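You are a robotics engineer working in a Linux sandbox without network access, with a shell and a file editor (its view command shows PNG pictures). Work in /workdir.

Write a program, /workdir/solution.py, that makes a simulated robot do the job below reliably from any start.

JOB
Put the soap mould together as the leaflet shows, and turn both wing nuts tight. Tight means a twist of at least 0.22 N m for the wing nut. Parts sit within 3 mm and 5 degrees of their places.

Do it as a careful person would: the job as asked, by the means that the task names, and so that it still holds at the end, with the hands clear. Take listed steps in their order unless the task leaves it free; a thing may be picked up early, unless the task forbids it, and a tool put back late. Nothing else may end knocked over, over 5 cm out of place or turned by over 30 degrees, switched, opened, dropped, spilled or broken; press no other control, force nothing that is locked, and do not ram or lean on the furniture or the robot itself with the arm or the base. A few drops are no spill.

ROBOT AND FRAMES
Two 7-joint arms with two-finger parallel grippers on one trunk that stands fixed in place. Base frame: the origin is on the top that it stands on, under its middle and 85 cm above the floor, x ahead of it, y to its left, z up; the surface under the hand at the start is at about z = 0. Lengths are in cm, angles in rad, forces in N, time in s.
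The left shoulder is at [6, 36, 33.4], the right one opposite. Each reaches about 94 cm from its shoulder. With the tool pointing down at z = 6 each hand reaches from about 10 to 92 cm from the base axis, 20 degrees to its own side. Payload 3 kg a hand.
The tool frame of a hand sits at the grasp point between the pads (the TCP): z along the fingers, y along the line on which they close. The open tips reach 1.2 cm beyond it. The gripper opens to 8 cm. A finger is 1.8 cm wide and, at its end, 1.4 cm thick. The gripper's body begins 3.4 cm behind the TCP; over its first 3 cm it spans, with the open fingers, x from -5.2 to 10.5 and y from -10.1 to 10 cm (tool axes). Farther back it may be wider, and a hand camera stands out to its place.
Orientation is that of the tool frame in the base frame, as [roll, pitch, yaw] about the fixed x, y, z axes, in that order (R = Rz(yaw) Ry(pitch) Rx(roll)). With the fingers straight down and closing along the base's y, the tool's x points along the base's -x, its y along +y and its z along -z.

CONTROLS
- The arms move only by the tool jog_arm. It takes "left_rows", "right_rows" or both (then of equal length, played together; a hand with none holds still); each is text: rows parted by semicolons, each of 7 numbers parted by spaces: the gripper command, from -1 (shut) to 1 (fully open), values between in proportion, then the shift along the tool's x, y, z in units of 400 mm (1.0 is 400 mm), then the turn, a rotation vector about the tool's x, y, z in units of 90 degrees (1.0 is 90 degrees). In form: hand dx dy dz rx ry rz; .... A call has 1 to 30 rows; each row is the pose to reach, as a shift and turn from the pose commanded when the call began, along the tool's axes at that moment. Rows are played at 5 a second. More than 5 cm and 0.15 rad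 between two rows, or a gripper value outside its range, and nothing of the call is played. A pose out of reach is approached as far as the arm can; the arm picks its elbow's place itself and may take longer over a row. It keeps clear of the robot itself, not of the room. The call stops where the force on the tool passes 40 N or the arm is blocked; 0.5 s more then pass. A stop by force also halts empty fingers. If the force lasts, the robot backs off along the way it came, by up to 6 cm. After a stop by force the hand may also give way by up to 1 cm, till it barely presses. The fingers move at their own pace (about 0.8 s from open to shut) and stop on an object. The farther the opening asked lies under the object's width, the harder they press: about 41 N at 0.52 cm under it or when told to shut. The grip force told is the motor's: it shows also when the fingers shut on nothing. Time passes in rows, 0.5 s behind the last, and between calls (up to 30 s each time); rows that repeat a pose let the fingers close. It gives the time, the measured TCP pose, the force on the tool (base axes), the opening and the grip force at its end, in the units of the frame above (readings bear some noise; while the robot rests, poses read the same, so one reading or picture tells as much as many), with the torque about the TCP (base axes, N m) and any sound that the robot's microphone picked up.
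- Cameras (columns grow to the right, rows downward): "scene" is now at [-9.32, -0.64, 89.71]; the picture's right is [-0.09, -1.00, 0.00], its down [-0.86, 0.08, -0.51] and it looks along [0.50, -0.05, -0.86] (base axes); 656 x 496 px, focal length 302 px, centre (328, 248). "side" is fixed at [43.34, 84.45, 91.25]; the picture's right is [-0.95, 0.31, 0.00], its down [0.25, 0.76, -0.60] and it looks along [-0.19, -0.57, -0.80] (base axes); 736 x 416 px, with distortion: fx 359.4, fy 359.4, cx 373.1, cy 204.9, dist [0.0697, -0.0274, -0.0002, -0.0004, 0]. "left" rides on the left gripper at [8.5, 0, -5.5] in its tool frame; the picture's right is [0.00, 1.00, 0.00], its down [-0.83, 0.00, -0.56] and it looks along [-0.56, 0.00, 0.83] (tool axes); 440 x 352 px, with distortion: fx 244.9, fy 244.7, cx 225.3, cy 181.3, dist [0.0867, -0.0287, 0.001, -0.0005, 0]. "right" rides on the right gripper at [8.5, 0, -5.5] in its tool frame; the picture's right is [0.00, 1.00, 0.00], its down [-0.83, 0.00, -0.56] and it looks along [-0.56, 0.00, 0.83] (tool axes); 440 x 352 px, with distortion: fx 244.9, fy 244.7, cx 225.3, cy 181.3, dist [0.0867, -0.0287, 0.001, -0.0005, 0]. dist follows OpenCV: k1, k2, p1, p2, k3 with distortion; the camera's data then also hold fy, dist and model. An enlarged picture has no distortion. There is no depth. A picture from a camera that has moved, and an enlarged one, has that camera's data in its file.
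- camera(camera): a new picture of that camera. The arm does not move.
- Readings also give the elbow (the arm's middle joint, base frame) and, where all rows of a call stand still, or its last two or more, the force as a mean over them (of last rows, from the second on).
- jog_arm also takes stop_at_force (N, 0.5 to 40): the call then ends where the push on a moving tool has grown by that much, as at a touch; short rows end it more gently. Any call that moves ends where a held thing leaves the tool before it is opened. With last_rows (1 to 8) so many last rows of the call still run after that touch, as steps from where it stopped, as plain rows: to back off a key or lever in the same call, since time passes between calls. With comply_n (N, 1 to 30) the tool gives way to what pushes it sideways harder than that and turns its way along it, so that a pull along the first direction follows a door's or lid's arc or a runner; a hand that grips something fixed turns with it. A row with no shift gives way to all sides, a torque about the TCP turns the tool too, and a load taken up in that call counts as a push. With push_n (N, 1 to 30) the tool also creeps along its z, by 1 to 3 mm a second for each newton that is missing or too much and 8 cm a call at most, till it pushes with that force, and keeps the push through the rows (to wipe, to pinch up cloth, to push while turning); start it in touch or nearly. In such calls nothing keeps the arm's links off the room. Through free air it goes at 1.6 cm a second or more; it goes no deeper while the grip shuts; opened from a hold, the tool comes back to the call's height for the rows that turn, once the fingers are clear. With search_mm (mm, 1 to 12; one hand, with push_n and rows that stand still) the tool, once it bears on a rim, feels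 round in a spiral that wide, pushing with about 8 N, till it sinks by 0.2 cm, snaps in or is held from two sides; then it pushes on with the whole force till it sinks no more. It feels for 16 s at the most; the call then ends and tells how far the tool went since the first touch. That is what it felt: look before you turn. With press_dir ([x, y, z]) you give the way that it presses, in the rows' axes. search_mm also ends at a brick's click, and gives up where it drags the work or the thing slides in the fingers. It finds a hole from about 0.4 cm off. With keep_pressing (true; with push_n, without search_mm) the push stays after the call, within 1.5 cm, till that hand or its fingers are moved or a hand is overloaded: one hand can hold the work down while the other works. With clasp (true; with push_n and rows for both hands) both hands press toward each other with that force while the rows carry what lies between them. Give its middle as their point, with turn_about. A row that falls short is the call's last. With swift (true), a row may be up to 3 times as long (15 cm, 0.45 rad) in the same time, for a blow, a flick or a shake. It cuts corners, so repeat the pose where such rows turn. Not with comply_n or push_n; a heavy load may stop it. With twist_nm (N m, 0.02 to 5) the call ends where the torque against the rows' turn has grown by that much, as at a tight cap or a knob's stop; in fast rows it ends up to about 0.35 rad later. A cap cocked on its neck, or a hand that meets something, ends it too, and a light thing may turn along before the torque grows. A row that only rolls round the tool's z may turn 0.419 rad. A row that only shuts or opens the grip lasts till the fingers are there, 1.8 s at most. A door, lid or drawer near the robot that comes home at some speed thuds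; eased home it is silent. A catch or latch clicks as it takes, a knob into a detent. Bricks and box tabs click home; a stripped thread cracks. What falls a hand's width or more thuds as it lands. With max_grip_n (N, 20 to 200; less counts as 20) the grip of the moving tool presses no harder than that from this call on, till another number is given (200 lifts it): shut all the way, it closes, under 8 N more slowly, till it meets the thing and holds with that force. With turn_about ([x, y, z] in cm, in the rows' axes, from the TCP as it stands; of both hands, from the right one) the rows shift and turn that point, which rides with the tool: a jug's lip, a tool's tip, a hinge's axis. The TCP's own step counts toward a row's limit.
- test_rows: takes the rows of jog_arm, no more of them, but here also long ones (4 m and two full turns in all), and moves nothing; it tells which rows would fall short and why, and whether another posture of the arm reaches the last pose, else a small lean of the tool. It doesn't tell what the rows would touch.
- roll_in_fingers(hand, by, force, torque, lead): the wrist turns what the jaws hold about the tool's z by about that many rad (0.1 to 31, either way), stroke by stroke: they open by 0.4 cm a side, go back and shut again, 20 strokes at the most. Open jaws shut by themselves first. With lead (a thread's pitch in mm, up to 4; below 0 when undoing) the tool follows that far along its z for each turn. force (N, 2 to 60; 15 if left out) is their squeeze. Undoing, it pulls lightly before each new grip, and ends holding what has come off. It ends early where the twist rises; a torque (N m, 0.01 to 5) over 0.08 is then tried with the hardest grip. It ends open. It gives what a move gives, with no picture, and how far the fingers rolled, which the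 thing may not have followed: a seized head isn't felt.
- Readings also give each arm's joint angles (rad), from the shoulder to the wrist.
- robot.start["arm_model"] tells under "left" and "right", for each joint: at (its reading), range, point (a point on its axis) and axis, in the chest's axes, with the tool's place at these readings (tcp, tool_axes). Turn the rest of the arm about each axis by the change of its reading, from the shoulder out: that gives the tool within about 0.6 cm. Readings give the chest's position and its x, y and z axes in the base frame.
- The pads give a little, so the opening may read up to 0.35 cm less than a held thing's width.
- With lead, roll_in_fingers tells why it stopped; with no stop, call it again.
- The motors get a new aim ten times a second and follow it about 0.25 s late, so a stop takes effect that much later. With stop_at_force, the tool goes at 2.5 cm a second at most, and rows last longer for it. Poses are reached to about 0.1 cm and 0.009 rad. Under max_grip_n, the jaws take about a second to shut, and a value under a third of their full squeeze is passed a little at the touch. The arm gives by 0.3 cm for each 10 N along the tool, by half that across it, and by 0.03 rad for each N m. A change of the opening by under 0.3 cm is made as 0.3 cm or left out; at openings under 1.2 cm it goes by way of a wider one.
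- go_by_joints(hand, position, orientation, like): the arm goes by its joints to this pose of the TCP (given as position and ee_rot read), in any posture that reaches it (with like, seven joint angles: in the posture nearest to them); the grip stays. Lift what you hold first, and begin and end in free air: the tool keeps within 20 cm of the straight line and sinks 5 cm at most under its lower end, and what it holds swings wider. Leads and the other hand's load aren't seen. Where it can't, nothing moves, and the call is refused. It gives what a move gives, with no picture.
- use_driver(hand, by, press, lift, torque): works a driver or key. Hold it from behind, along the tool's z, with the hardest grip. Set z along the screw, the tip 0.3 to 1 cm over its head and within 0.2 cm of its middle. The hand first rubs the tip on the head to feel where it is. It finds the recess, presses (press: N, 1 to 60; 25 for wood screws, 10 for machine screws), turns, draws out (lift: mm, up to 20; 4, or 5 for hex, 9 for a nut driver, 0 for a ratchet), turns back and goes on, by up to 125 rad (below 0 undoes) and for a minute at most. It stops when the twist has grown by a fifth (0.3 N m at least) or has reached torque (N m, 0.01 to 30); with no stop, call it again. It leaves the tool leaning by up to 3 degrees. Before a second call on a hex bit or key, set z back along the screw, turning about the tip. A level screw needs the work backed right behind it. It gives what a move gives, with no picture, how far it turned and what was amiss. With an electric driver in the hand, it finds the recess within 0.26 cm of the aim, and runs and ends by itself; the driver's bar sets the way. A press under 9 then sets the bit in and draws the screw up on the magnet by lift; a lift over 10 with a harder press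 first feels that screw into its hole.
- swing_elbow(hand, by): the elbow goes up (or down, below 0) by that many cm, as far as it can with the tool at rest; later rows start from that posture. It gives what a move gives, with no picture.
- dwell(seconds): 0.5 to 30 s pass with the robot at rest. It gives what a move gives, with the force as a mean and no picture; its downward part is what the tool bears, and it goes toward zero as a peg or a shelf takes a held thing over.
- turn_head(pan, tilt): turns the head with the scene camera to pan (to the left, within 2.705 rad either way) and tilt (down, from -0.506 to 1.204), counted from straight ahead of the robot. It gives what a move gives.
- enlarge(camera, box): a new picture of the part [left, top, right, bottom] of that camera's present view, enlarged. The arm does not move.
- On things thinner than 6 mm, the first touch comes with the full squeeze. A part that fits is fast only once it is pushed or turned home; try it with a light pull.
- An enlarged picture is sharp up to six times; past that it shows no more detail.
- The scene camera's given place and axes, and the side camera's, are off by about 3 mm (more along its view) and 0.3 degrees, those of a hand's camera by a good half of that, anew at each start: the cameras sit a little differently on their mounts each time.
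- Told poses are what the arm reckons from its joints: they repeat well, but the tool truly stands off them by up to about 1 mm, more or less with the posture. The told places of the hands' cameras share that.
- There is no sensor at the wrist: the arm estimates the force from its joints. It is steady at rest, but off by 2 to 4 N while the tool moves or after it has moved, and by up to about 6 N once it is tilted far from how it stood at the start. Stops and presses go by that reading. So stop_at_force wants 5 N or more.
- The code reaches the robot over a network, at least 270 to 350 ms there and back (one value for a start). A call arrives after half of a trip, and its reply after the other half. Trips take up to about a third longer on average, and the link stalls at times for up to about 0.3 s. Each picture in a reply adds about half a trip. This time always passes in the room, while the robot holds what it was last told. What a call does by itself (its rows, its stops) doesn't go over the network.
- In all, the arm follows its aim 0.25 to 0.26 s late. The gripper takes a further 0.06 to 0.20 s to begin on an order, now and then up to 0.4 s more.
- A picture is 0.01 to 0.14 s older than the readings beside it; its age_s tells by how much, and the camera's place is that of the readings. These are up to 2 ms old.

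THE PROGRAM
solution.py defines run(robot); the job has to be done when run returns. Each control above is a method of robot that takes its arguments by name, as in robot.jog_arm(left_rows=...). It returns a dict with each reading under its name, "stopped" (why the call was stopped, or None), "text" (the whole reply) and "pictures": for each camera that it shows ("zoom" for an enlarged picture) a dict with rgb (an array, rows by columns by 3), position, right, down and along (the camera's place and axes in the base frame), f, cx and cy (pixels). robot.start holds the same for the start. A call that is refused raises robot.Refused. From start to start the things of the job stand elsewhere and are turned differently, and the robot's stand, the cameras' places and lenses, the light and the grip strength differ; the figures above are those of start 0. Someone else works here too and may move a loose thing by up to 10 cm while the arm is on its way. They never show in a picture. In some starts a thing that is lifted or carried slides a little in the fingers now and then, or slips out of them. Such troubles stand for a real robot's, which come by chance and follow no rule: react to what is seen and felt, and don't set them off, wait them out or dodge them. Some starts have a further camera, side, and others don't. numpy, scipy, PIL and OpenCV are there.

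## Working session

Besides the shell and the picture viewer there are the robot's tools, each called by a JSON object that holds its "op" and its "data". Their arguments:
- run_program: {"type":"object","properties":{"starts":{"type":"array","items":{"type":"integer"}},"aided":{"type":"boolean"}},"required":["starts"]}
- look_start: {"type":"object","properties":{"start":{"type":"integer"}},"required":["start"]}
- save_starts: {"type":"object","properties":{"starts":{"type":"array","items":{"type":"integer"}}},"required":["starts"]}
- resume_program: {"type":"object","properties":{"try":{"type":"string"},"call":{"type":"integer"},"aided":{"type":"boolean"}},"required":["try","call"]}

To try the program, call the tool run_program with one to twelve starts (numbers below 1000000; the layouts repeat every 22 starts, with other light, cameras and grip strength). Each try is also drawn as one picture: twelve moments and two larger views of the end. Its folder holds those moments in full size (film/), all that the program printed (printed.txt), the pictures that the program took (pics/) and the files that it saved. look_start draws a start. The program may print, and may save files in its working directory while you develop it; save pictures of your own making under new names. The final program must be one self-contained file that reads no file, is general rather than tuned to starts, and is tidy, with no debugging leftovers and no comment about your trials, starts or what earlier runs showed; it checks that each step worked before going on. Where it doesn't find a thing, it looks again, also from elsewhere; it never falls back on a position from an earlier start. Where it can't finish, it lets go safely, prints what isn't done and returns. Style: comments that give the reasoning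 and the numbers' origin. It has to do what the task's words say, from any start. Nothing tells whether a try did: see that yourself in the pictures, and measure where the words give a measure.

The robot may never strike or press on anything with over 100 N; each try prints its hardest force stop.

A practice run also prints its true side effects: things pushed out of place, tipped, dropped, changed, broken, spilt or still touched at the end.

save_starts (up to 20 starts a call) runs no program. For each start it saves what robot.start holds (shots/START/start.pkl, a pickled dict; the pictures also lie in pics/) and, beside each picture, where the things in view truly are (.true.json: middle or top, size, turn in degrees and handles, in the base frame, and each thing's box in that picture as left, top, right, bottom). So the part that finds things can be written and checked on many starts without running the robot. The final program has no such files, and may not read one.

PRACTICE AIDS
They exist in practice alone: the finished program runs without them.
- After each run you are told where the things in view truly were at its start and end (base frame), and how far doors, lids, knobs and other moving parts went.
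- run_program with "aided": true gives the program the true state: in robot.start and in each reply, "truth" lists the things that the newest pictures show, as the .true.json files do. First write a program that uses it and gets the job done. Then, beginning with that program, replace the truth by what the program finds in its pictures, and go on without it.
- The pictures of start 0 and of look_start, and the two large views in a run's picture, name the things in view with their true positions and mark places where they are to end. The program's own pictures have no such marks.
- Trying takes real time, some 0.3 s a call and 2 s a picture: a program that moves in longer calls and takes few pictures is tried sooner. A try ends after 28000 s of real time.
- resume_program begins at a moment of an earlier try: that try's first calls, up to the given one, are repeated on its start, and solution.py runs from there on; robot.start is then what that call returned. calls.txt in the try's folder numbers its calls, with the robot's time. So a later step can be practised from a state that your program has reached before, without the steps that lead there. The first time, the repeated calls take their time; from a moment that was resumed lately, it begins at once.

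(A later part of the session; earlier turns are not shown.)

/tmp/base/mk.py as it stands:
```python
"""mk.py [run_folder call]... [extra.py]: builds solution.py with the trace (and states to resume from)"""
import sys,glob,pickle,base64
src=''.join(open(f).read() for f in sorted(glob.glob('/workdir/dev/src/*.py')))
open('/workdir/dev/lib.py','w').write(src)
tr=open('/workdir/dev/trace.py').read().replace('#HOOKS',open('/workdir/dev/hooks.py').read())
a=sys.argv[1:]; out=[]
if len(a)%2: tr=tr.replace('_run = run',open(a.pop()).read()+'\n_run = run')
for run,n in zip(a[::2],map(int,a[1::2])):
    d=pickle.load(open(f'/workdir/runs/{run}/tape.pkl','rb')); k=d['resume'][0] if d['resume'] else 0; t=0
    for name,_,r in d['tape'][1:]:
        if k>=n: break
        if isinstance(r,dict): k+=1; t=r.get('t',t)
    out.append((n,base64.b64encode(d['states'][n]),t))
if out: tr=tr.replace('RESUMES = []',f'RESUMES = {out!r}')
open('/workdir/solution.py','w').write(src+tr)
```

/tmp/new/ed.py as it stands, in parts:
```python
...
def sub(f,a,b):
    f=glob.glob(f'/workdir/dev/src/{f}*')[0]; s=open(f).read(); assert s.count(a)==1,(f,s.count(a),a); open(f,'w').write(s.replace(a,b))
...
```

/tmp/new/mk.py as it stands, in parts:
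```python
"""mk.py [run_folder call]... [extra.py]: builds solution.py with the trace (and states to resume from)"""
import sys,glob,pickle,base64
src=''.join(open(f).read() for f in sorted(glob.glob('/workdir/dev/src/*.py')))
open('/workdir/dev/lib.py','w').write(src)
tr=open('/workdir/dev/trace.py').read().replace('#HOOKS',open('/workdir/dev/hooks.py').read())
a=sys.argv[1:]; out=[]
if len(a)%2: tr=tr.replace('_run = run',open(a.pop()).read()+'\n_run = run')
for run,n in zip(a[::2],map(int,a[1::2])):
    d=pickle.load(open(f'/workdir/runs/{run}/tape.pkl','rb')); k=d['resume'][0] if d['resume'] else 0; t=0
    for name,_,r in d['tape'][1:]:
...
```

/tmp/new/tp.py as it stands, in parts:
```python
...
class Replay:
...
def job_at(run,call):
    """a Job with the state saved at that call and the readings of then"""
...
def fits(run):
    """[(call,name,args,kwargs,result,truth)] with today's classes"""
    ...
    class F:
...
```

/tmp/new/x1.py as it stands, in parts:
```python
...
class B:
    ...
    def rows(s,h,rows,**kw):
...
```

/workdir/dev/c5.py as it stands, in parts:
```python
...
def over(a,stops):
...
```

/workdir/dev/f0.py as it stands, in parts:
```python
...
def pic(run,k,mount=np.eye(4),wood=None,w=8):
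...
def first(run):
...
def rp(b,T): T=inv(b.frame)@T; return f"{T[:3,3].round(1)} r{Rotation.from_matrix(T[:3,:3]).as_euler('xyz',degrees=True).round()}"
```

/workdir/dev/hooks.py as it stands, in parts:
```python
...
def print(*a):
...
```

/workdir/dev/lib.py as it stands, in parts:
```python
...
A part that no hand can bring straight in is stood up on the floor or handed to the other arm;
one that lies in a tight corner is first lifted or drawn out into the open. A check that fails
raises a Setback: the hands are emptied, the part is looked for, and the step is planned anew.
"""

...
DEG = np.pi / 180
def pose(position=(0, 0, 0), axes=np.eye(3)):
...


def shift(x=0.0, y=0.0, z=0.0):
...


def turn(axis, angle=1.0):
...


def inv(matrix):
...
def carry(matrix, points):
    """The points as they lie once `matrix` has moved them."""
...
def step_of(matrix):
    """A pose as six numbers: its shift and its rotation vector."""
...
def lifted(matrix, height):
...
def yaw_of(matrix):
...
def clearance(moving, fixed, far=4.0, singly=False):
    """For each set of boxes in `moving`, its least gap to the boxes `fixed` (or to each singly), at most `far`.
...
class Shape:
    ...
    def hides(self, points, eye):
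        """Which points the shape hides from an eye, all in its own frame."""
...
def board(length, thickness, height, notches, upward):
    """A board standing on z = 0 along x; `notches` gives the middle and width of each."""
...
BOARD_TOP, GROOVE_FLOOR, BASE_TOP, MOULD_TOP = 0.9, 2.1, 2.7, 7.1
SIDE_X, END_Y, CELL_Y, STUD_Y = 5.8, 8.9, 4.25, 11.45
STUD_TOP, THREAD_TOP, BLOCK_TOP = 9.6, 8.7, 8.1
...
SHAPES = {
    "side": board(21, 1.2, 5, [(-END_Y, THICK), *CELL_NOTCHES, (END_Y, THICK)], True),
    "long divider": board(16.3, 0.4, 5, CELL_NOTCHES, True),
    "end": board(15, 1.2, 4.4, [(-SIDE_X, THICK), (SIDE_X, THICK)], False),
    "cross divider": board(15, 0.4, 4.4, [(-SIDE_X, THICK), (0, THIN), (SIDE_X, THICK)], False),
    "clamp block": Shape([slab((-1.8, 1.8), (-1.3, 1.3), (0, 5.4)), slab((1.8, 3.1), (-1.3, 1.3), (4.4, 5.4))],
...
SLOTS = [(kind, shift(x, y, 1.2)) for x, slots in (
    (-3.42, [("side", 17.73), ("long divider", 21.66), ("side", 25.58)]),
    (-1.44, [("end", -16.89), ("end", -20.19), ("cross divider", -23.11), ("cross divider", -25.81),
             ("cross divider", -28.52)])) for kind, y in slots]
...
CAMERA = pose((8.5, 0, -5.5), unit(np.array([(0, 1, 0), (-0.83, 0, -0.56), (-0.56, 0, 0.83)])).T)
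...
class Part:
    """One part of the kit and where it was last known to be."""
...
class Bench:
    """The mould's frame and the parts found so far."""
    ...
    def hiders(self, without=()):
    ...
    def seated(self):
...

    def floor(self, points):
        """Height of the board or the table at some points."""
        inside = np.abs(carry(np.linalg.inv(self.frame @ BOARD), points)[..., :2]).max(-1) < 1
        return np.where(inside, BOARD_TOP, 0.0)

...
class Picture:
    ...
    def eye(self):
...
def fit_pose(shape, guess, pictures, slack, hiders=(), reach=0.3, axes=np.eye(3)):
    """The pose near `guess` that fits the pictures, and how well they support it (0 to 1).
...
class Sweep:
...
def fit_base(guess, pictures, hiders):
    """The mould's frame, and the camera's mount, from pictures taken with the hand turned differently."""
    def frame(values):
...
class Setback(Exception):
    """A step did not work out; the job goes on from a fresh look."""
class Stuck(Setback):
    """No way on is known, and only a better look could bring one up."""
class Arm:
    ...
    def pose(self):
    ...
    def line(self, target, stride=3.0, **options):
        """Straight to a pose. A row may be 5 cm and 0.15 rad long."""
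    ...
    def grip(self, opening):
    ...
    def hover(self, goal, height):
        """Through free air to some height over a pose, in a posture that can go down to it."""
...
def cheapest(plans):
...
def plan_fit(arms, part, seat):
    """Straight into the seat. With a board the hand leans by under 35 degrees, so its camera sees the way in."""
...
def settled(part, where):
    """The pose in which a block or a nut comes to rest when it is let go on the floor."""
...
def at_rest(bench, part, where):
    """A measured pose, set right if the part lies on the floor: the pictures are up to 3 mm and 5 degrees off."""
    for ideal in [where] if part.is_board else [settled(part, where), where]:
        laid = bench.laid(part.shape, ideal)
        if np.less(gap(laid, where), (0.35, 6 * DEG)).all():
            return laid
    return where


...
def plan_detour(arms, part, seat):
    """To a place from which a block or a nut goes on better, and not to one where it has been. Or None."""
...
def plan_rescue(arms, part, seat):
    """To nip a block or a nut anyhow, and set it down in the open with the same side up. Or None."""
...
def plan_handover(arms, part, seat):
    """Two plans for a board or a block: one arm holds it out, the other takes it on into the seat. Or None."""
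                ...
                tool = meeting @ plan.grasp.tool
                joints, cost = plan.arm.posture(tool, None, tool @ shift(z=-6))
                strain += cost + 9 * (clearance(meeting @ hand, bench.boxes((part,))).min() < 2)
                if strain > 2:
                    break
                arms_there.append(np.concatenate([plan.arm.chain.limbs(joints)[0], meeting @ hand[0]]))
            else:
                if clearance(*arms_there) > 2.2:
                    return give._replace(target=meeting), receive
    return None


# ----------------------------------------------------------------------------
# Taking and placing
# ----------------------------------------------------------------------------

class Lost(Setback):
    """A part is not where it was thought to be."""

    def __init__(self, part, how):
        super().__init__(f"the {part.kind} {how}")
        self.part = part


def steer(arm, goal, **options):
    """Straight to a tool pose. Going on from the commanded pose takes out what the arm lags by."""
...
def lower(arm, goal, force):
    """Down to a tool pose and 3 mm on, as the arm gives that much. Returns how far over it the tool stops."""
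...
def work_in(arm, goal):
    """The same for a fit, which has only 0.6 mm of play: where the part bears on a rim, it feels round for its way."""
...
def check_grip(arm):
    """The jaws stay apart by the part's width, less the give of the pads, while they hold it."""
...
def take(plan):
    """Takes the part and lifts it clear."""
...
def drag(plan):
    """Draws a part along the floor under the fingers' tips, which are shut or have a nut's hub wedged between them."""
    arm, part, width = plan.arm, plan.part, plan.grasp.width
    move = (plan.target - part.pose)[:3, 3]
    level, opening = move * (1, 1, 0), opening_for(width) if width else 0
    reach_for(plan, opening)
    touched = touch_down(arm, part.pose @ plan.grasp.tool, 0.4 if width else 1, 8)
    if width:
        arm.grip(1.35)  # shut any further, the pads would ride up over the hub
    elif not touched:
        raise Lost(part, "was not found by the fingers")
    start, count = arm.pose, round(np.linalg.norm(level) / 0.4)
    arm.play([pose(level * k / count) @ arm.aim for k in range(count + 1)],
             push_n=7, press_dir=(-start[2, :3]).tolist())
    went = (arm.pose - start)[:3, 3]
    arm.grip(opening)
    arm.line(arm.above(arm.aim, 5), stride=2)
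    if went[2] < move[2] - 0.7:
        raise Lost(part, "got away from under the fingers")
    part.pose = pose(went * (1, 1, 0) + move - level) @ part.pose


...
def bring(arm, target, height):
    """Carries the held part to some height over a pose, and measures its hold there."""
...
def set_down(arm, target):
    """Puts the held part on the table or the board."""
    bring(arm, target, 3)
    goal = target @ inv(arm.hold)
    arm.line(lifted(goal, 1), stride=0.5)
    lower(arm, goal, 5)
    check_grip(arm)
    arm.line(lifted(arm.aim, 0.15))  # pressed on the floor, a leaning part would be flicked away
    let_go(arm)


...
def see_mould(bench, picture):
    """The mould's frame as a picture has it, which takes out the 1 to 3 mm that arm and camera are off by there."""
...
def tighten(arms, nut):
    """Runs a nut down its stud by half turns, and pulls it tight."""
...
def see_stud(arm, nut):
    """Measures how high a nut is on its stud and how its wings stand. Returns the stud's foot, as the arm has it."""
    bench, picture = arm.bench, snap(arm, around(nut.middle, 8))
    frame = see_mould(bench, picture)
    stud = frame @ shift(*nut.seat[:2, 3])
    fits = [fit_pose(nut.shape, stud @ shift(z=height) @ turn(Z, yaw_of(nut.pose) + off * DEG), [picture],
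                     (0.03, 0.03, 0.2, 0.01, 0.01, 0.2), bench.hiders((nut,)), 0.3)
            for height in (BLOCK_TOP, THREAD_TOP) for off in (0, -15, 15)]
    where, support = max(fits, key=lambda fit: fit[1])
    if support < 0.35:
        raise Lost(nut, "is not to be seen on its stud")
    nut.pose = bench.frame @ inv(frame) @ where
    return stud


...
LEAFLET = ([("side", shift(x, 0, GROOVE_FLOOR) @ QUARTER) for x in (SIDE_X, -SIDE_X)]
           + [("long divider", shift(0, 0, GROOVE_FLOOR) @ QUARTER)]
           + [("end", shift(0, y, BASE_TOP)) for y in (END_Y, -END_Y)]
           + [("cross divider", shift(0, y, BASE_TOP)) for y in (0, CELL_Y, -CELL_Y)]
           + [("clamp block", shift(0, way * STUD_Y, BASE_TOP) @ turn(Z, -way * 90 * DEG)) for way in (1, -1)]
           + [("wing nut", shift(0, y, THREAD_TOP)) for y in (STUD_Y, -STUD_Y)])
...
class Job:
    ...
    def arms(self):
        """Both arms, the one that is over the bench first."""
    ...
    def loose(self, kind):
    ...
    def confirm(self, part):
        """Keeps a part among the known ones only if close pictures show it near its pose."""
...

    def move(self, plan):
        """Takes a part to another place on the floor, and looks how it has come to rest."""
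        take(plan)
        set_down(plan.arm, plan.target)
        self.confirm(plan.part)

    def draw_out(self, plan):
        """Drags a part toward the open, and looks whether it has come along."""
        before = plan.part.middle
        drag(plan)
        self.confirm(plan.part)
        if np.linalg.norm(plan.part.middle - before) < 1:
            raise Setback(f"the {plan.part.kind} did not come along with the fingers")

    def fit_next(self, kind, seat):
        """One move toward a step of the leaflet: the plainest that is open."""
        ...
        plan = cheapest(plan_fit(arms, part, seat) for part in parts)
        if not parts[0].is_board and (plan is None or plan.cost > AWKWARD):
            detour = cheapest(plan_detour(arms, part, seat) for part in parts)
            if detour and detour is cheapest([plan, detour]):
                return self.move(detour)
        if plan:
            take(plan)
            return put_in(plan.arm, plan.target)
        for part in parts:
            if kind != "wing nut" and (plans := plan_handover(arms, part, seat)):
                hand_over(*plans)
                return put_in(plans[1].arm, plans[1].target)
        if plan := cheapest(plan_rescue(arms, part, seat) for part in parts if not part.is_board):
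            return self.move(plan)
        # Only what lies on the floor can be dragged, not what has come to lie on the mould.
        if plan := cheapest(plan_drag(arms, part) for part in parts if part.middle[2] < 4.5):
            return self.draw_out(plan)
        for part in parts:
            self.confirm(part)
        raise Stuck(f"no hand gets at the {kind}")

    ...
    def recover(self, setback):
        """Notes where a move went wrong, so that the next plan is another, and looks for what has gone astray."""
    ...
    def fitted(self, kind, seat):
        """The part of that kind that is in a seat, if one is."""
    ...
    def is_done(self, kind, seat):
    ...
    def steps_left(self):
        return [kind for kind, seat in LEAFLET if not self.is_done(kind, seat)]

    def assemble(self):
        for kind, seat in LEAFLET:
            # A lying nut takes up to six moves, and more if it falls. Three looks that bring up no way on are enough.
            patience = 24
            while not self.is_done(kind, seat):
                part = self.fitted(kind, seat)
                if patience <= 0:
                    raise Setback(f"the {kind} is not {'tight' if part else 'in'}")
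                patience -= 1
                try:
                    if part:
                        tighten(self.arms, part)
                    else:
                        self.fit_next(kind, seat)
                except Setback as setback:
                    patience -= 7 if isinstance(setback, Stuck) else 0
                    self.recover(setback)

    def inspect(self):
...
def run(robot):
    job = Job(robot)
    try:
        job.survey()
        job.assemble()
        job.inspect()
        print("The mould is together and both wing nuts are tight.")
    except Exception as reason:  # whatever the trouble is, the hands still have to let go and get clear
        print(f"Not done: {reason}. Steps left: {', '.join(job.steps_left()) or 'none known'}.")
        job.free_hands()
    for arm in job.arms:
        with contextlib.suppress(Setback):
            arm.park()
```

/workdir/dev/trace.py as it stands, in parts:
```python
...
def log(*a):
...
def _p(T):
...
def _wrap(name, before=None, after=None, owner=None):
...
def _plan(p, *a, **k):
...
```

```bash
cd /workdir && cat > dev/g16.py <<'E'
from f0 import *
import sys
sh=SHAPES['wing nut']; rows=[]
def trial(stud,pics,h,slack,axes,offs):
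    fs=sorted((fit_pose(sh,stud@shift(z=z)@turn(Z,o*DEG),pics,slack,h,.3,axes) for z in (0,.6) for o in offs),key=lambda f:-f[1])
    w,s=fs[0]; rival=max([t for v,t in fs if abs((yaw_of(inv(w)@v)))>5*DEG]+[0]); d=step_of(inv(stud)@w)
    return s,rival,d[2],d[5]/DEG
def both(name,stud,pics,h):
    ax=(pics[0].told@inv(CAMERA))[:3,:3]
    out=[trial(stud,pics,h,(.03,.03,.2,.01,.01,.2),np.eye(3),(0,-15,15)),trial(stud,pics,h,(.03,.03,.2,.01,.01,.2),np.eye(3),range(-15,16,5)),trial(stud,pics,h,(.03,.15,.2,.01,.01,.2),ax,range(-15,16,5))]
    rows.append(out)
    if np.ptp([o[0] for o in out])>.03 or np.ptp([o[3] for o in out])>3 or out[0][0]<.6: print(name,' | '.join(f"{s:.2f} {r:.2f} z{z:5.2f} y{y:4.0f}" for s,r,z,y in out))
for run,cals,ks in (('061_start220',(47,50,52),[(450,1)]),):
    b,ps,ml,wl=first(run); pr=[pic(run,k) for k in cals]; _,mr=fit_base(b.frame,pr,b.hiders()[1:])
    b.parts=[]
    for k,s in LEAFLET[:10]:
        p=Part(k,b.frame@s); p.seat=s; b.parts.append(p)
    for k,way in ks:
        p=pic(run,k,mr,wl,5.4); tool=p.told@inv(CAMERA); both(run,see_mould(b,p)@shift(0,way*STUD_Y,BLOCK_TOP)@turn(Z,yaw_of(tool)),[p],b.hiders())
for run in sys.argv[1:]:
    try: F=[f for f in fits(run) if f.name=='fit_pose' and isinstance(f.f[2][0],dict) and f.f[2][0].get('SHAPE')=='wing nut' and list(f.f[2][3])==[0.03,0.03,0.2,0.01,0.01,0.2]]
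    except Exception as e: print(run,'ERR',e); continue
    for i in range(0,len(F)-5,6):
        a=F[i].a; both(f'{run} {F[i].n}',a[1],a[2],a[4])
print(len(rows),np.array(rows)[:,:,:2].mean(0).round(3), np.array(rows)[:,:,0].min(0))
E
dev/py dev/g16.py $(ls runs/05*/tape.pkl runs/04*/tape.pkl| cut -d/ -f2) | cut -c1-110
```

```text
061_start220 0.46 0.46 z-0.10 y  -0 | 0.71 0.53 z-0.07 y   5 | 0.72 0.52 z-0.07 y   5
040_start105 487 0.58 0.37 z 0.56 y   1 | 0.58 0.37 z 0.56 y   1 | 0.58 0.38 z 0.56 y   1
040_start108 439 0.65 0.45 z 0.66 y   0 | 0.68 0.45 z 0.66 y   2 | 0.68 0.46 z 0.66 y   2
040_start133 489 0.63 0.46 z 0.67 y   2 | 0.66 0.46 z 0.68 y   2 | 0.66 0.47 z 0.67 y   2
040_start89 476 0.82 0.62 z 0.64 y   2 | 0.82 0.62 z 0.64 y   2 | 0.77 0.65 z 0.64 y   2
042_start138 514 0.60 0.40 z 0.63 y   2 | 0.60 0.40 z 0.64 y   2 | 0.61 0.42 z 0.64 y   2
043_start144 441 0.64 0.60 z 0.04 y   1 | 0.71 0.60 z 0.03 y   4 | 0.72 0.60 z 0.03 y   4
043_start147 431 0.61 0.52 z 0.08 y   1 | 0.64 0.52 z 0.09 y   3 | 0.64 0.52 z 0.09 y   3
043_start148 428 0.58 0.46 z 0.02 y   3 | 0.62 0.47 z 0.04 y   4 | 0.63 0.46 z 0.04 y   3
043_start148 507 0.61 0.44 z 0.62 y   0 | 0.61 0.44 z 0.62 y   0 | 0.64 0.46 z 0.61 y   1
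044_start151 389 0.57 0.57 z-0.07 y -10 | 0.70 0.57 z-0.08 y   4 | 0.70 0.58 z-0.08 y   4
044_start154 423 0.60 0.43 z 0.03 y   2 | 0.60 0.43 z 0.03 y   2 | 0.61 0.44 z 0.04 y   2
059_start205 452 0.68 0.63 z-0.09 y   3 | 0.75 0.63 z-0.11 y   5 | 0.75 0.65 z-0.11 y   5
059_start206 296 0.62 0.51 z 0.55 y  -1 | 0.68 0.56 z 0.55 y   3 | 0.67 0.57 z 0.55 y   2
137 [[0.71 0.5 ]
 [0.72 0.51]
 [0.72 0.51]] [0.46 0.58 0.58]
```

```bash
cd /workdir && grep -h "'push_n': 7" runs/0[45]*/log.txt | sed 's/  */ /g' | cut -c1-150 | awk '{print}' | sed "s/{'push_n.*\]}//" | cut -d' ' -f6- | head -30; cat dev/ed.py
```

```text
l [ 43.19 -23.38 2.13] F [-0.3 10.7 10.8] M [ 0.12 0.19 -0.39] w 1.32  
l [ 43.14 -18.81 2.98] F [ 1.3 -0.3 0. ] M [ 0. 0.25 -0.08] w 1.2  stopped in row 4 (lef
l [ 15.82 -20.8 2.59] F [ 2.7 -2.8 7.5] M [ 0.06 -0.07 -0.01] w 1.43  
l [ 11.23 -12.8 2.18] F [-0.6 -0.2 0. ] M [ 0.26 -0.11 0.04] w 1.37  
l [ 43.16 -18.17 2.86] F [ 0. 1. -0.3] M [-0.04 0.09 -0.1 ] w 1.29  stopped in row 4 (l
l [ 43.15 -23.77 3.14] F [-0.9 3.2 8.7] M [-0.21 0.03 0.06] w 1.43  
l [ 43.25 -23.58 2.28] F [ 0.2 8.9 10.3] M [ 0.05 0.31 -0.23] w 1.33  
l [ 43.12 -23.77 3. ] F [0.4 3.7 5.2] M [0.05 0.27 0.03] w 1.18  
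l [ 16.02 -20.55 2.4 ] F [ 1.2 -0.6 7. ] M [ 0.01 -0.01 -0.06] w 1.39  
l [ 14.64 -18.52 1.35] F [ 3.2 -9. 6. ] M [0.24 0.03 0.11] w 1.22  
l [ 11.17 -12.75 1.85] F [ 1.9 -0.3 0. ] M [-0.13 0.07 -0.18] w 1.31  
l [ 12.23 -13.41 2.77] F [ 1.1 0.6 11. ] M [-0.02 -0.29 -0.21] w 1.43  
l [ 43.2 -23.55 2.2 ] F [-0.9 5.5 4.4] M [-0.07 0.02 0.07] w 1.32  
l [ 42.95 -25.04 3.35] F [-0.7 2.6 9. ] M [-0.07 0.25 -0.12] w 1.26  
l [ 42.42 -24.63 2.94] F [-0.4 -0.4 1.4] M [ 0.02 0.15 -0.01] w 1.2  stopped in row 4 (l
import glob
def sub(f,a,b):
    f=glob.glob(f'/workdir/dev/src/{f}*')[0]; s=open(f).read(); assert s.count(a)==1,(f,s.count(a),a); open(f,'w').write(s.replace(a,b))
def cut(f,a,b,new):
    """replace from the start of a up to the start of b (None: end of file)"""
    f=glob.glob(f'/workdir/dev/src/{f}*')[0]; s=open(f).read(); assert s.count(a)==1,(f,s.count(a),a); i=s.index(a); j=len(s) if b is None else s.index(b,i); open(f,'w').write(s[:i]+new+s[j:])
```

```bash
cd /workdir && cat > /tmp/edit.py <<'E'
from ed import *
sub('70','''            for height in (BLOCK_TOP, THREAD_TOP) for off in (0, -15, 15)]''',
'''            for height in (BLOCK_TOP, THREAD_TOP) for off in range(-15, 16, 5)]  # a wing's tip spans 9 degrees''')
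sub('70','''    """Puts the held part on the table or the board."""
    bring(arm, target, 3)
    goal = target @ inv(arm.hold)
    arm.line(lifted(goal, 1), stride=0.5)
    lower(arm, goal, 5)
''','''    """Puts the held part on the floor or, if it is a board, into a slot of the racks."""
    bring(arm, target, 3)
    goal = target @ inv(arm.hold)
    if arm.held.is_board:
        work_in(arm, goal)
    else:
        arm.line(lifted(goal, 1), stride=0.5)
        lower(arm, goal, 5)
''')
sub('25','''    def floor(self, points):''','''    def uppermost(self):
        """The seated parts that can be lifted straight out: no nut, and none that another lies over."""
        def covered(part):
            return any(other.shape.hides(carry(inv(other.seat) @ part.seat, part.shape.points), 1e4 * Z).any()
                       for other in self.seated() if other is not part)

        return [part for part in self.seated() if part.kind != "wing nut" and not covered(part)]

    def floor(self, points):''')
sub('60','''                    return give._replace(target=meeting), receive
    return None
''','''                    return give._replace(target=meeting), receive
    return None


def plan_aside(arms, part, seat):
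    """Out of the way: a board into its rack, anything else onto the floor. One plan, the two of a handover, or None."""
    if not part.is_board:
        plan = plan_detour(arms, part, seat) or plan_rescue(arms, part, seat)
        return plan and [plan]
    bench = arms[0].bench
    others = np.concatenate([other.boxes for other in bench.parts if other is not part])
    slots = [slot for kind, slot in SLOTS
             if kind == part.kind and clearance(bench.frame @ slot @ part.shape.boxes, others) > 0.3]
    if plan := cheapest(plan_fit(arms, part, slot) for slot in slots):
        return [plan]
    return next(filter(None, (plan_handover(arms, part, slot) for slot in slots)), None)
''')
sub('80','''    def move(self, plan):
        """Takes a part to another place on the floor, and looks how it has come to rest."""
        take(plan)
        set_down(plan.arm, plan.target)
        self.confirm(plan.part)
''','''    def move(self, *plans):
        """Takes a part to another place, by one hand or by both in turn, and looks how it has come to rest."""
        (take if len(plans) == 1 else hand_over)(*plans)
        set_down(plans[-1].arm, plans[-1].target)
        self.confirm(plans[-1].part)

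    def dig_out(self, part, seat):
        """Takes the mould apart round a part that has fallen into it, the nearest first, and puts that part aside."""
        while not (plans := plan_aside(self.arms, part, seat)):
            in_way = sorted(self.bench.uppermost(), key=lambda other: clearance(part.boxes, other.boxes))
            plans = next(filter(None, (plan_aside(self.arms, other, other.seat) for other in in_way)), None)
            if not plans:
                raise Stuck(f"no hand gets at the {part.kind} in the mould")
            self.move(*plans)
            self.confirm(part)
        self.move(*plans)
''')
sub('80','''        if np.linalg.norm(plan.part.middle - before) < 1:
''','''        if np.linalg.norm(plan.part.middle - before) < 1:
            plan.part.visited.append(plan.target)  # so that the next try goes another way
''')
sub('80','''        # Only what lies on the floor can be dragged''','''        for part in parts:
            if np.less(np.abs(carry(inv(self.bench.frame), part.middle)), (SIDE_X, END_Y, MOULD_TOP)).all():
                return self.dig_out(part, seat)
        # Only what lies on the floor can be dragged''')
sub('80','''        return [kind for kind, seat in LEAFLET if not self.is_done(kind, seat)]

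    def assemble(self):
        for kind, seat in LEAFLET:
            # A lying nut takes up to six moves, and more if it falls. Three looks that bring up no way on are enough.
            patience = 24
            while not self.is_done(kind, seat):
                part = self.fitted(kind, seat)
                if patience <= 0:
                    raise Setback(f"the {kind} is not {'tight' if part else 'in'}")
                patience -= 1
                try:
                    if part:
                        tighten(self.arms, part)
                    else:
                        self.fit_next(kind, seat)
                except Setback as setback:
                    patience -= 7 if isinstance(setback, Stuck) else 0
                    self.recover(setback)
''','''        return [step for step, (kind, seat) in enumerate(LEAFLET) if not self.is_done(kind, seat)]

    def assemble(self):
        """Always works on the first step that is not done, which may be one that had to be undone."""
        # A lying nut takes up to six moves, and more if it falls. Three looks that bring up no way on are enough.
        patience = [24] * len(LEAFLET)
        while self.steps_left():
            step = self.steps_left()[0]
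            kind, seat = LEAFLET[step]
            part = self.fitted(kind, seat)
            if patience[step] <= 0:
                raise Setback(f"the {kind} is not {'tight' if part else 'in'}")
            patience[step] -= 1
            try:
                if part:
                    tighten(self.arms, part)
                else:
                    self.fit_next(kind, seat)
            except Setback as setback:
                patience[step] -= 7 if isinstance(setback, Stuck) else 0
                self.recover(setback)
''')
sub('80','''        print(f"Not done: {reason}. Steps left: {', '.join(job.steps_left()) or 'none known'}.")
''','''        undone = ", ".join(LEAFLET[step][0] for step in job.steps_left())
        print(f"Not done: {reason}. Steps left: {undone or 'none known'}.")
''')
sub('00','''one that lies in a tight corner is first lifted or drawn out into the open. A check that fails
raises a Setback: the hands are emptied, the part is looked for, and the step is planned anew.
''','''one that lies in a tight corner is first lifted or drawn out into the open; for one that has fallen
into the mould, what hems it in is taken out again. A check that fails raises a Setback: the hands
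are emptied, the part is looked for, and the step is planned anew.
''')
E
PYTHONPATH=dev:$PYTHONPATH python /tmp/edit.py && cat > dev/g17.py <<'E'
from f0 import *
import time
b=Bench(); b.frame=shift(36,-2)
for n in range(1,13):
    b.parts=[]
    for k,s in LEAFLET[:n]:
        if k=='wing nut': s=s@shift(z=-.6)
        p=Part(k,b.frame@s); p.seat=s; b.parts.append(p)
    print(n,[(p.kind,p.seat[:2,3].round(1).tolist()) for p in b.uppermost()])
job=job_at('062_start225',63)
part=job.loose('long divider')[0]; t=time.time()
print(plan_aside(job.arms,part,LEAFLET[2][1]),time.time()-t)
for o in job.bench.uppermost():
    ps=plan_aside(job.arms,o,o.seat); print(o.kind,o.seat[:3,3],clearance(part.boxes,o.boxes),[(p.arm.side,round(p.cost,1),rp(job.bench,p.target)) for p in ps])
for gone in ([0],[1],[0,1]):
    job=job_at('062_start225',63); part=job.loose('long divider')[0]
    sides=[p for p in job.bench.parts if p.kind=='side']
    for k in gone: sides[k].pose,sides[k].seat=job.bench.frame@SLOTS[2*k][1],None
    t=time.time(); ps=plan_aside(job.arms,part,LEAFLET[2][1]); print(gone,ps and [(p.arm.side,round(p.cost,1),rp(job.bench,p.target)) for p in ps],time.time()-t)
E
dev/py dev/g17.py
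```

```text
1 [('side', [5.8, 0.0])]
2 [('side', [5.8, 0.0]), ('side', [-5.8, 0.0])]
3 [('side', [5.8, 0.0]), ('side', [-5.8, 0.0]), ('long divider', [0.0, 0.0])]
4 [('long divider', [0.0, 0.0]), ('end', [0.0, 8.9])]
5 [('long divider', [0.0, 0.0]), ('end', [0.0, 8.9]), ('end', [0.0, -8.9])]
6 [('end', [0.0, 8.9]), ('end', [0.0, -8.9]), ('cross divider', [0.0, 0.0])]
7 [('end', [0.0, 8.9]), ('end', [0.0, -8.9]), ('cross divider', [0.0, 0.0]), ('cross divider', [0.0, 4.2])]
8 [('end', [0.0, 8.9]), ('end', [0.0, -8.9]), ('cross divider', [0.0, 0.0]), ('cross divider', [0.0, 4.2]), ('cross divider', [0.0, -4.2])]
9 [('end', [0.0, -8.9]), ('cross divider', [0.0, 0.0]), ('cross divider', [0.0, 4.2]), ('cross divider', [0.0, -4.2]), ('clamp block', [0.0, 11.4])]
10 [('cross divider', [0.0, 0.0]), ('cross divider', [0.0, 4.2]), ('cross divider', [0.0, -4.2]), ('clamp block', [0.0, 11.4]), ('clamp block', [0.0, -11.4])]
11 [('cross divider', [0.0, 0.0]), ('cross divider', [0.0, 4.2]), ('cross divider', [0.0, -4.2]), ('clamp block', [0.0, -11.4])]
12 [('cross divider', [0.0, 0.0]), ('cross divider', [0.0, 4.2]), ('cross divider', [0.0, -4.2])]
None 0.8367233276367188
side [-5.8  0.   2.1] 0.23630798991358493 [('right', np.float64(1.0), '[-3.4 17.7  1.2] r[0. 0. 0.]')]
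side [5.8 0.  2.1] 4.0 [('right', np.float64(0.6), '[-3.4 17.7  1.2] r[  0.   0. 180.]')]
[0] [('left', np.float64(3.4), '[-4.5  3.8 23.1] r[46. -1. 23.]'), ('right', np.float64(1.0), '[-3.4 21.7  1.2] r[0. 0. 0.]')] 0.8768613338470459
[1] None 0.8951592445373535
[0, 1] [('left', np.float64(2.9), '[-4.5  3.8 23.1] r[46. -1. 23.]'), ('right', np.float64(1.0), '[-3.4 21.7  1.2] r[0. 0. 0.]')] 0.8729908466339111
```

```bash
cd /workdir && cat >> dev/hooks.py <<'E'
_wrap('plan_aside', lambda arms, part, seat: part.kind, lambda r, *a: 'NONE' if not r else ' => '.join(_plan(p) for p in r))
E
cat > dev/x_stop.py <<'E'
_fit0 = Job.fit_next
def _fn(job, kind, seat):
    if kind == 'end': raise RuntimeError('enough')
    return _fit0(job, kind, seat)
Job.fit_next = _fn
E
python dev/mk.py dev/x_stop.py
```

```text
(no output)
```

{"op": "resume_program", "data": {"try": "061_start225", "call": 111}}

```text
start 225: the program ran to its end; ended at 566 s after 181 calls; force stops 0; side effects: none; picture: runs/063_start225/film.png
truly, at the start (base frame, cm): mould side middle [33.3, 23.8, 3.7], turned 0.0 degrees; mould side middle [33.3, 16.0, 3.7], turned 0.0 degrees; long divider middle [33.3, 19.9, 3.7], turned 0.0 degrees; mould end middle [35.3, -18.7, 3.4], turned 0.0 degrees; mould end middle [35.3, -22.0, 3.4], turned 0.0 degrees; cross divider middle [35.3, -24.9, 3.4], turned 0.0 degrees; cross divider middle [35.3, -27.6, 3.4], turned 0.0 degrees; cross divider middle [35.3, -30.3, 3.4], turned 0.0 degrees; clamp block middle [23.1, 8.1, 3.6], turned -90.0 degrees; clamp block middle [23.1, 0.1, 3.6], turned -90.0 degrees; wing nut middle [19.0, -25.4, 0.8], turned 171.0 degrees; wing nut middle [23.9, -10.0, 1.7], turned -8.0 degrees; sprayer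 pump handle middle [63.0, 2.0, 24.1], slid to 0.0 (shut 0.0, open 9.0); sprayer trigger button middle [63.0, -3.8, 21.0], slid to -0.0 (shut 0.0, open 0.4); grater drum middle [38.0, -43.0, 13.5], turned to 0.0 degrees (shut 0.0, open 360.0); stain spray trigger middle [50.3, 15.3, 18.3], turned to -0.0 degrees (shut 0.0, open 18.0)
truly, at the end (base frame, cm): mould side middle [30.9, -1.8, 4.6], turned 90.0 degrees; mould side middle [42.5, -1.7, 4.6], turned -90.0 degrees; long divider middle [36.7, -1.8, 4.6], turned -90.0 degrees; mould end middle [35.3, -18.7, 3.4], turned 0.0 degrees; mould end middle [35.3, -22.0, 3.4], turned 0.0 degrees; cross divider middle [35.3, -24.9, 3.4], turned 0.0 degrees; cross divider middle [35.3, -27.6, 3.4], turned 0.0 degrees; cross divider middle [35.3, -30.3, 3.4], turned 0.0 degrees; clamp block middle [23.1, 8.1, 3.6], turned -90.0 degrees; clamp block middle [23.1, 0.1, 3.6], turned -90.0 degrees; wing nut middle [19.0, -25.4, 0.8], turned 171.0 degrees; wing nut middle [24.1, -10.0, 1.7], turned -8.0 degrees; water pitcher middle [28.6, 74.0, 8.5], turned -125.0 degrees; hand-crank washer lid middle [52.8, 100.0, 24.0], turned to -0.0 degrees (shut 0.0, open 100.0); detergent pump middle [64.0, 73.0, 22.9], slid to -0.0 (shut 0.0, open 1.3); softener pump middle [64.0, 59.0, 22.9], slid to -0.0 (shut 0.0, open 1.3)
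truly, parts that move: sprayer pump handle slides from 0 (shut) to 90 (open) mm: 0 at the start, 0 to 0 on the way, 0 at the end; sprayer trigger button slides from 0 (shut) to 4 (open) mm: -0 at the start, -0 to -0 on the way, -0 at the end; grater drum turns from 0 (shut) to 360 (open) degrees: 0 at the start, 0 to 0 on the way, 0 at the end; stain spray trigger turns from 0 (shut) to 18 (open) degrees: -0 at the start, -0 to -0 on the way, -0 at the end; hand-crank washer lid turns from 0 (shut) to 100 (open) degrees: -0 at the start, -0 to -0 on the way, -0 at the end; detergent pump slides from 0 (shut) to 13 (open) mm: -0 at the start, -0 to -0 on the way, -0 at the end; soap flaker crank turns from 0 (shut) to 360 (open) degrees: 0 at the start, 0 to 0 on the way, 0 at the end; flake drawer slides from 0 (shut) to 80 (open) mm: 0 at the start, 0 to 0 on the way, 0 at the end
Not done: enough. Steps left: end, end, cross divider, cross divider, cross divider, clamp block, clamp block, wing nut, wing nut.
calls 179 t 566.2 cpu 54 MB 297
```

```bash
cd /workdir && P="INSPECT|SETBACK|take |hand_over|set_down|put_in|recognise ->|lower|search_mm|Error|REFUSED|File|check_seat" W=200 dev/lg 063_start225 45
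```

```text
 45 302.9 recognise -> 0.74 [-13.63 9.25 0.98] r[ 0.5 -0.1 90. ] 1.3s
 49 311.0 recognise -> 0.68 [-12.37 -7.22 1.66] r[88.2 16.3 -8.1] 1.1s
 53 319.0 recognise -> 0.14 [-7.99 -2.19 4.28] r[107.6 54.5 104.2] 1.0s
 57 325.4 recognise -> 0.11 [-5.08 2.97 5.16] r[136.5 83.3 135.4] 1.1s
 61 337.8 recognise -> 0.65 [-17.87 -24.7 0.72] r[ 86.3 16.1 170.7] 1.1s
 72 360.7 take right side c1.0 at[-2.1 0. 4.65] w1.20 tilt 0->0 from [-5.98 -0.03 2.05] r[ -0.8 0. -90.1] to [-3.42 17.73 1.2 ] r[0. 0. 0.]
 80 376.1 set_down [-3.42 17.73 1.2 ] r[0. 0. 0.]
 85 385.3 lower -> 0.06 0.0s
 93 399.5 recognise -> 0.72 [-3.36 17.74 1.2 ] r[-0.1 0.1 0.2] 2.9s
 97 407.8 recognise -> 0.81 [0.01 3. 2.89] r[ 90.3 -0.2 -89.7] 2.6s
 97 407.8 hand_over left long divider c3.5 at[6.4 1.1 2.5] w5.00 tilt 0->-1 from [0.01 3. 2.89] r[ 90.3 -0.2 -89.7] to [-4.48 3.79 23.14] r[46. -0.9 22.7] => right long divider c1.0 at[-6.4 0. 4.65] w
 97 407.8 take left long divider c3.5 at[6.4 1.1 2.5] w5.00 tilt 0->-1 from [0.01 3. 2.89] r[ 90.3 -0.2 -89.7] to [-4.48 3.79 23.14] r[46. -0.9 22.7]
 121 462.5 set_down [-3.42 21.66 1.2 ] r[0. 0. 0.]
 125 470.9 lower -> 0.09 0.0s
 132 481.0 recognise -> 0.77 [-3.6 21.67 1.26] r[ -0.1 -0.2 -179.9] 2.8s
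 132 481.0 take right side c1.0 at[-2.1 0. 4.65] w1.20 tilt 0->0 from [-3.36 17.74 0.94] r[-0.1 0.1 0.2] to [-5.8 -0. 2.1] r[ 0. 0. -90.]
 140 501.7 put_in [-5.8 -0. 2.1] r[ 0. 0. -90.]
 150 514.8 lower -> -0.03 0.0s
 152 517.9 check_seat 
 154 520.8 check_seat -> ok 0.3s
 154 520.8 take right long divider c1.2 at[2.1 0. 4.65] w0.40 tilt 0->0 from [-3.6 21.67 0.94] r[ -0.1 -0.2 -179.9] to [-0. 0. 2.1] r[ 0. 0. -90.]
 162 535.5 put_in [-0. 0. 2.1] r[ 0. 0. -90.]
 172 549.1 lower -> 0.62 0.0s
 173 555.0 . jog r [36.65 -3.77 6.48] F [-0.1 0.9 -0.1] M [-0.17 -0.11 0.12] w 0.39 {'push_n': 10, 'search_mm': 3, 'press_dir': [-0.0, 0.0, 1.0]} stopped in row 2 (right hand): it sank and bears again
 175 558.1 check_seat 
 177 560.2 check_seat -> ok 0.3s
```

View /workdir/runs/063_start225/film.png

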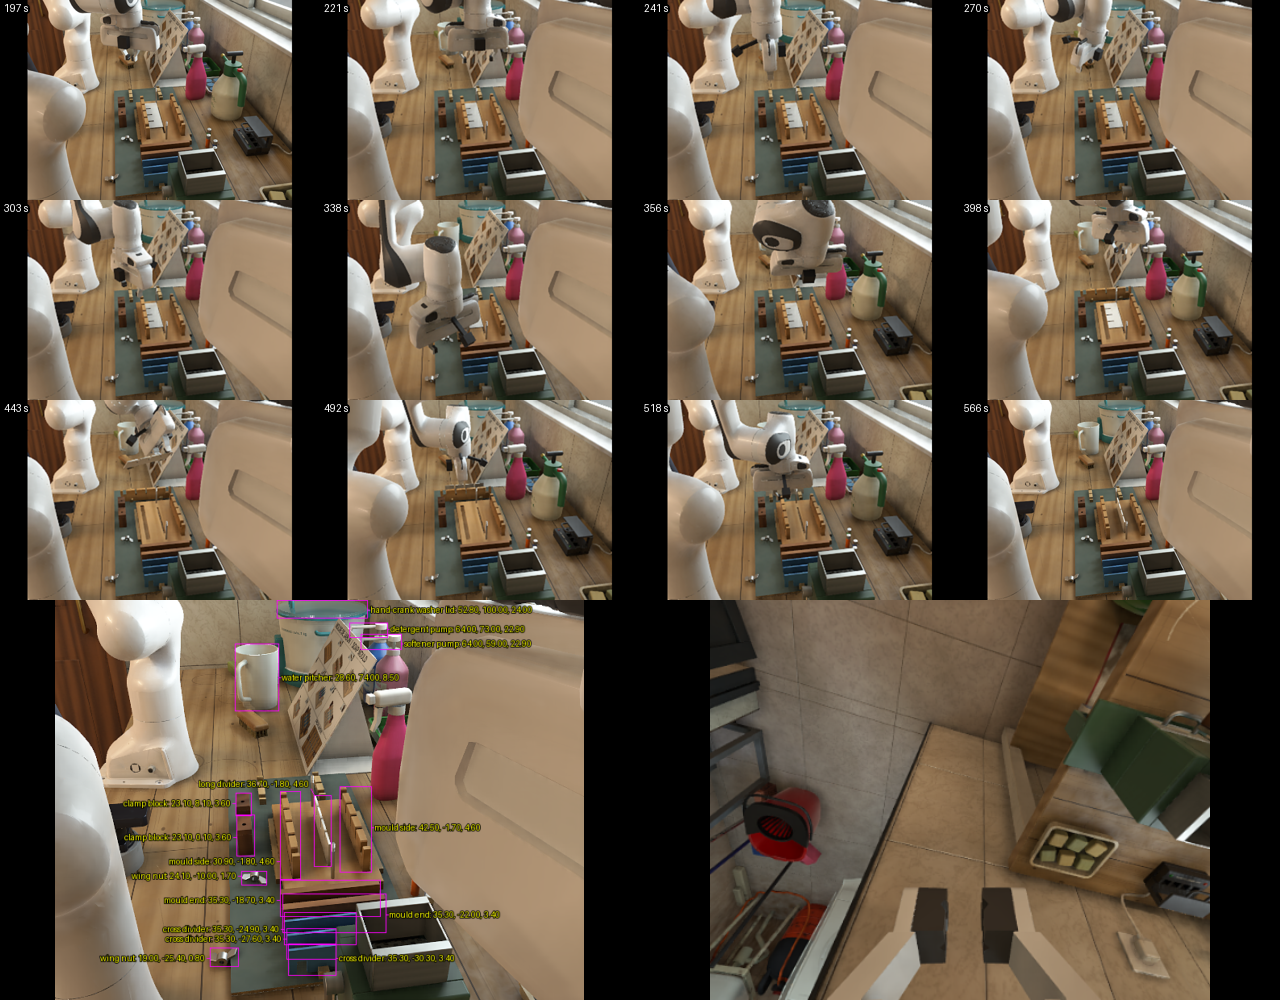

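```bash
cd /workdir && cat > /tmp/edit.py <<'E'
from ed import *
sub('60','''    for ideal in [where] if part.is_board else [settled(part, where), where]:
''','''    if part.is_board and abs(where[2, 2]) > 0.9:
        return where  # it stands, and the slots of the racks are 3 mm over the floor
    for ideal in [where] if part.is_board else [settled(part, where), where]:
''')
sub('70','''             push_n=7, press_dir=(-start[2, :3]).tolist())''','''             push_n=7, press_dir=(-start[2, :3]).tolist(), stop_at_force=20)''')
E
PYTHONPATH=dev:$PYTHONPATH python /tmp/edit.py && cat > dev/x_drop.py <<'E'
_put0 = put_in; _DROPS = {}
def put_in(arm, target):
    part, bench = arm.held, arm.bench
    if not _DROPS:
        rng = _DROPS['rng'] = np.random.default_rng(int(abs(bench.frame[0, 3]) * 1e4))
        _DROPS.update({'long divider': 0, ['end', 'cross divider', 'clamp block'][rng.integers(3)]: int(rng.integers(2)), 'wing nut': int(rng.integers(2))})
    rng = _DROPS['rng']
    if _DROPS.get(part.kind) == sum(p.kind == part.kind for p in bench.seated()):
        del _DROPS[part.kind]
        for _ in range(30):
            if part.is_board:
                x, y, yaw = rng.uniform(-3.5, 3.5), rng.uniform(-3, 3), rng.uniform(-1, 1) * (25 if part.kind == 'long divider' else 90)
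            else:
                x, y, yaw = rng.choice([-2.7, 2.7]) + rng.uniform(-.5, .5), rng.choice([-2.1, 2.1, 6.3, -6.3]), rng.uniform(-40, 40)
            where = pose(carry(bench.frame, (x, y, 7.5))) @ turn(Z, yaw * DEG) @ pose(axes=target[:3, :3])
            try: arm.hover(where @ inv(arm.hold), 1); break
            except Setback as e:
                if 'left the tool' in str(e): raise
        log('DROP', part.kind, _p(arm.pose @ arm.hold)); print('DROP', part.kind, _p(arm.pose @ arm.hold))
        arm.grip(arm.width + 1.5); check_grip(arm)
    return _put0(arm, target)
E
python dev/mk.py dev/x_drop.py
```

```text
(no output)
```

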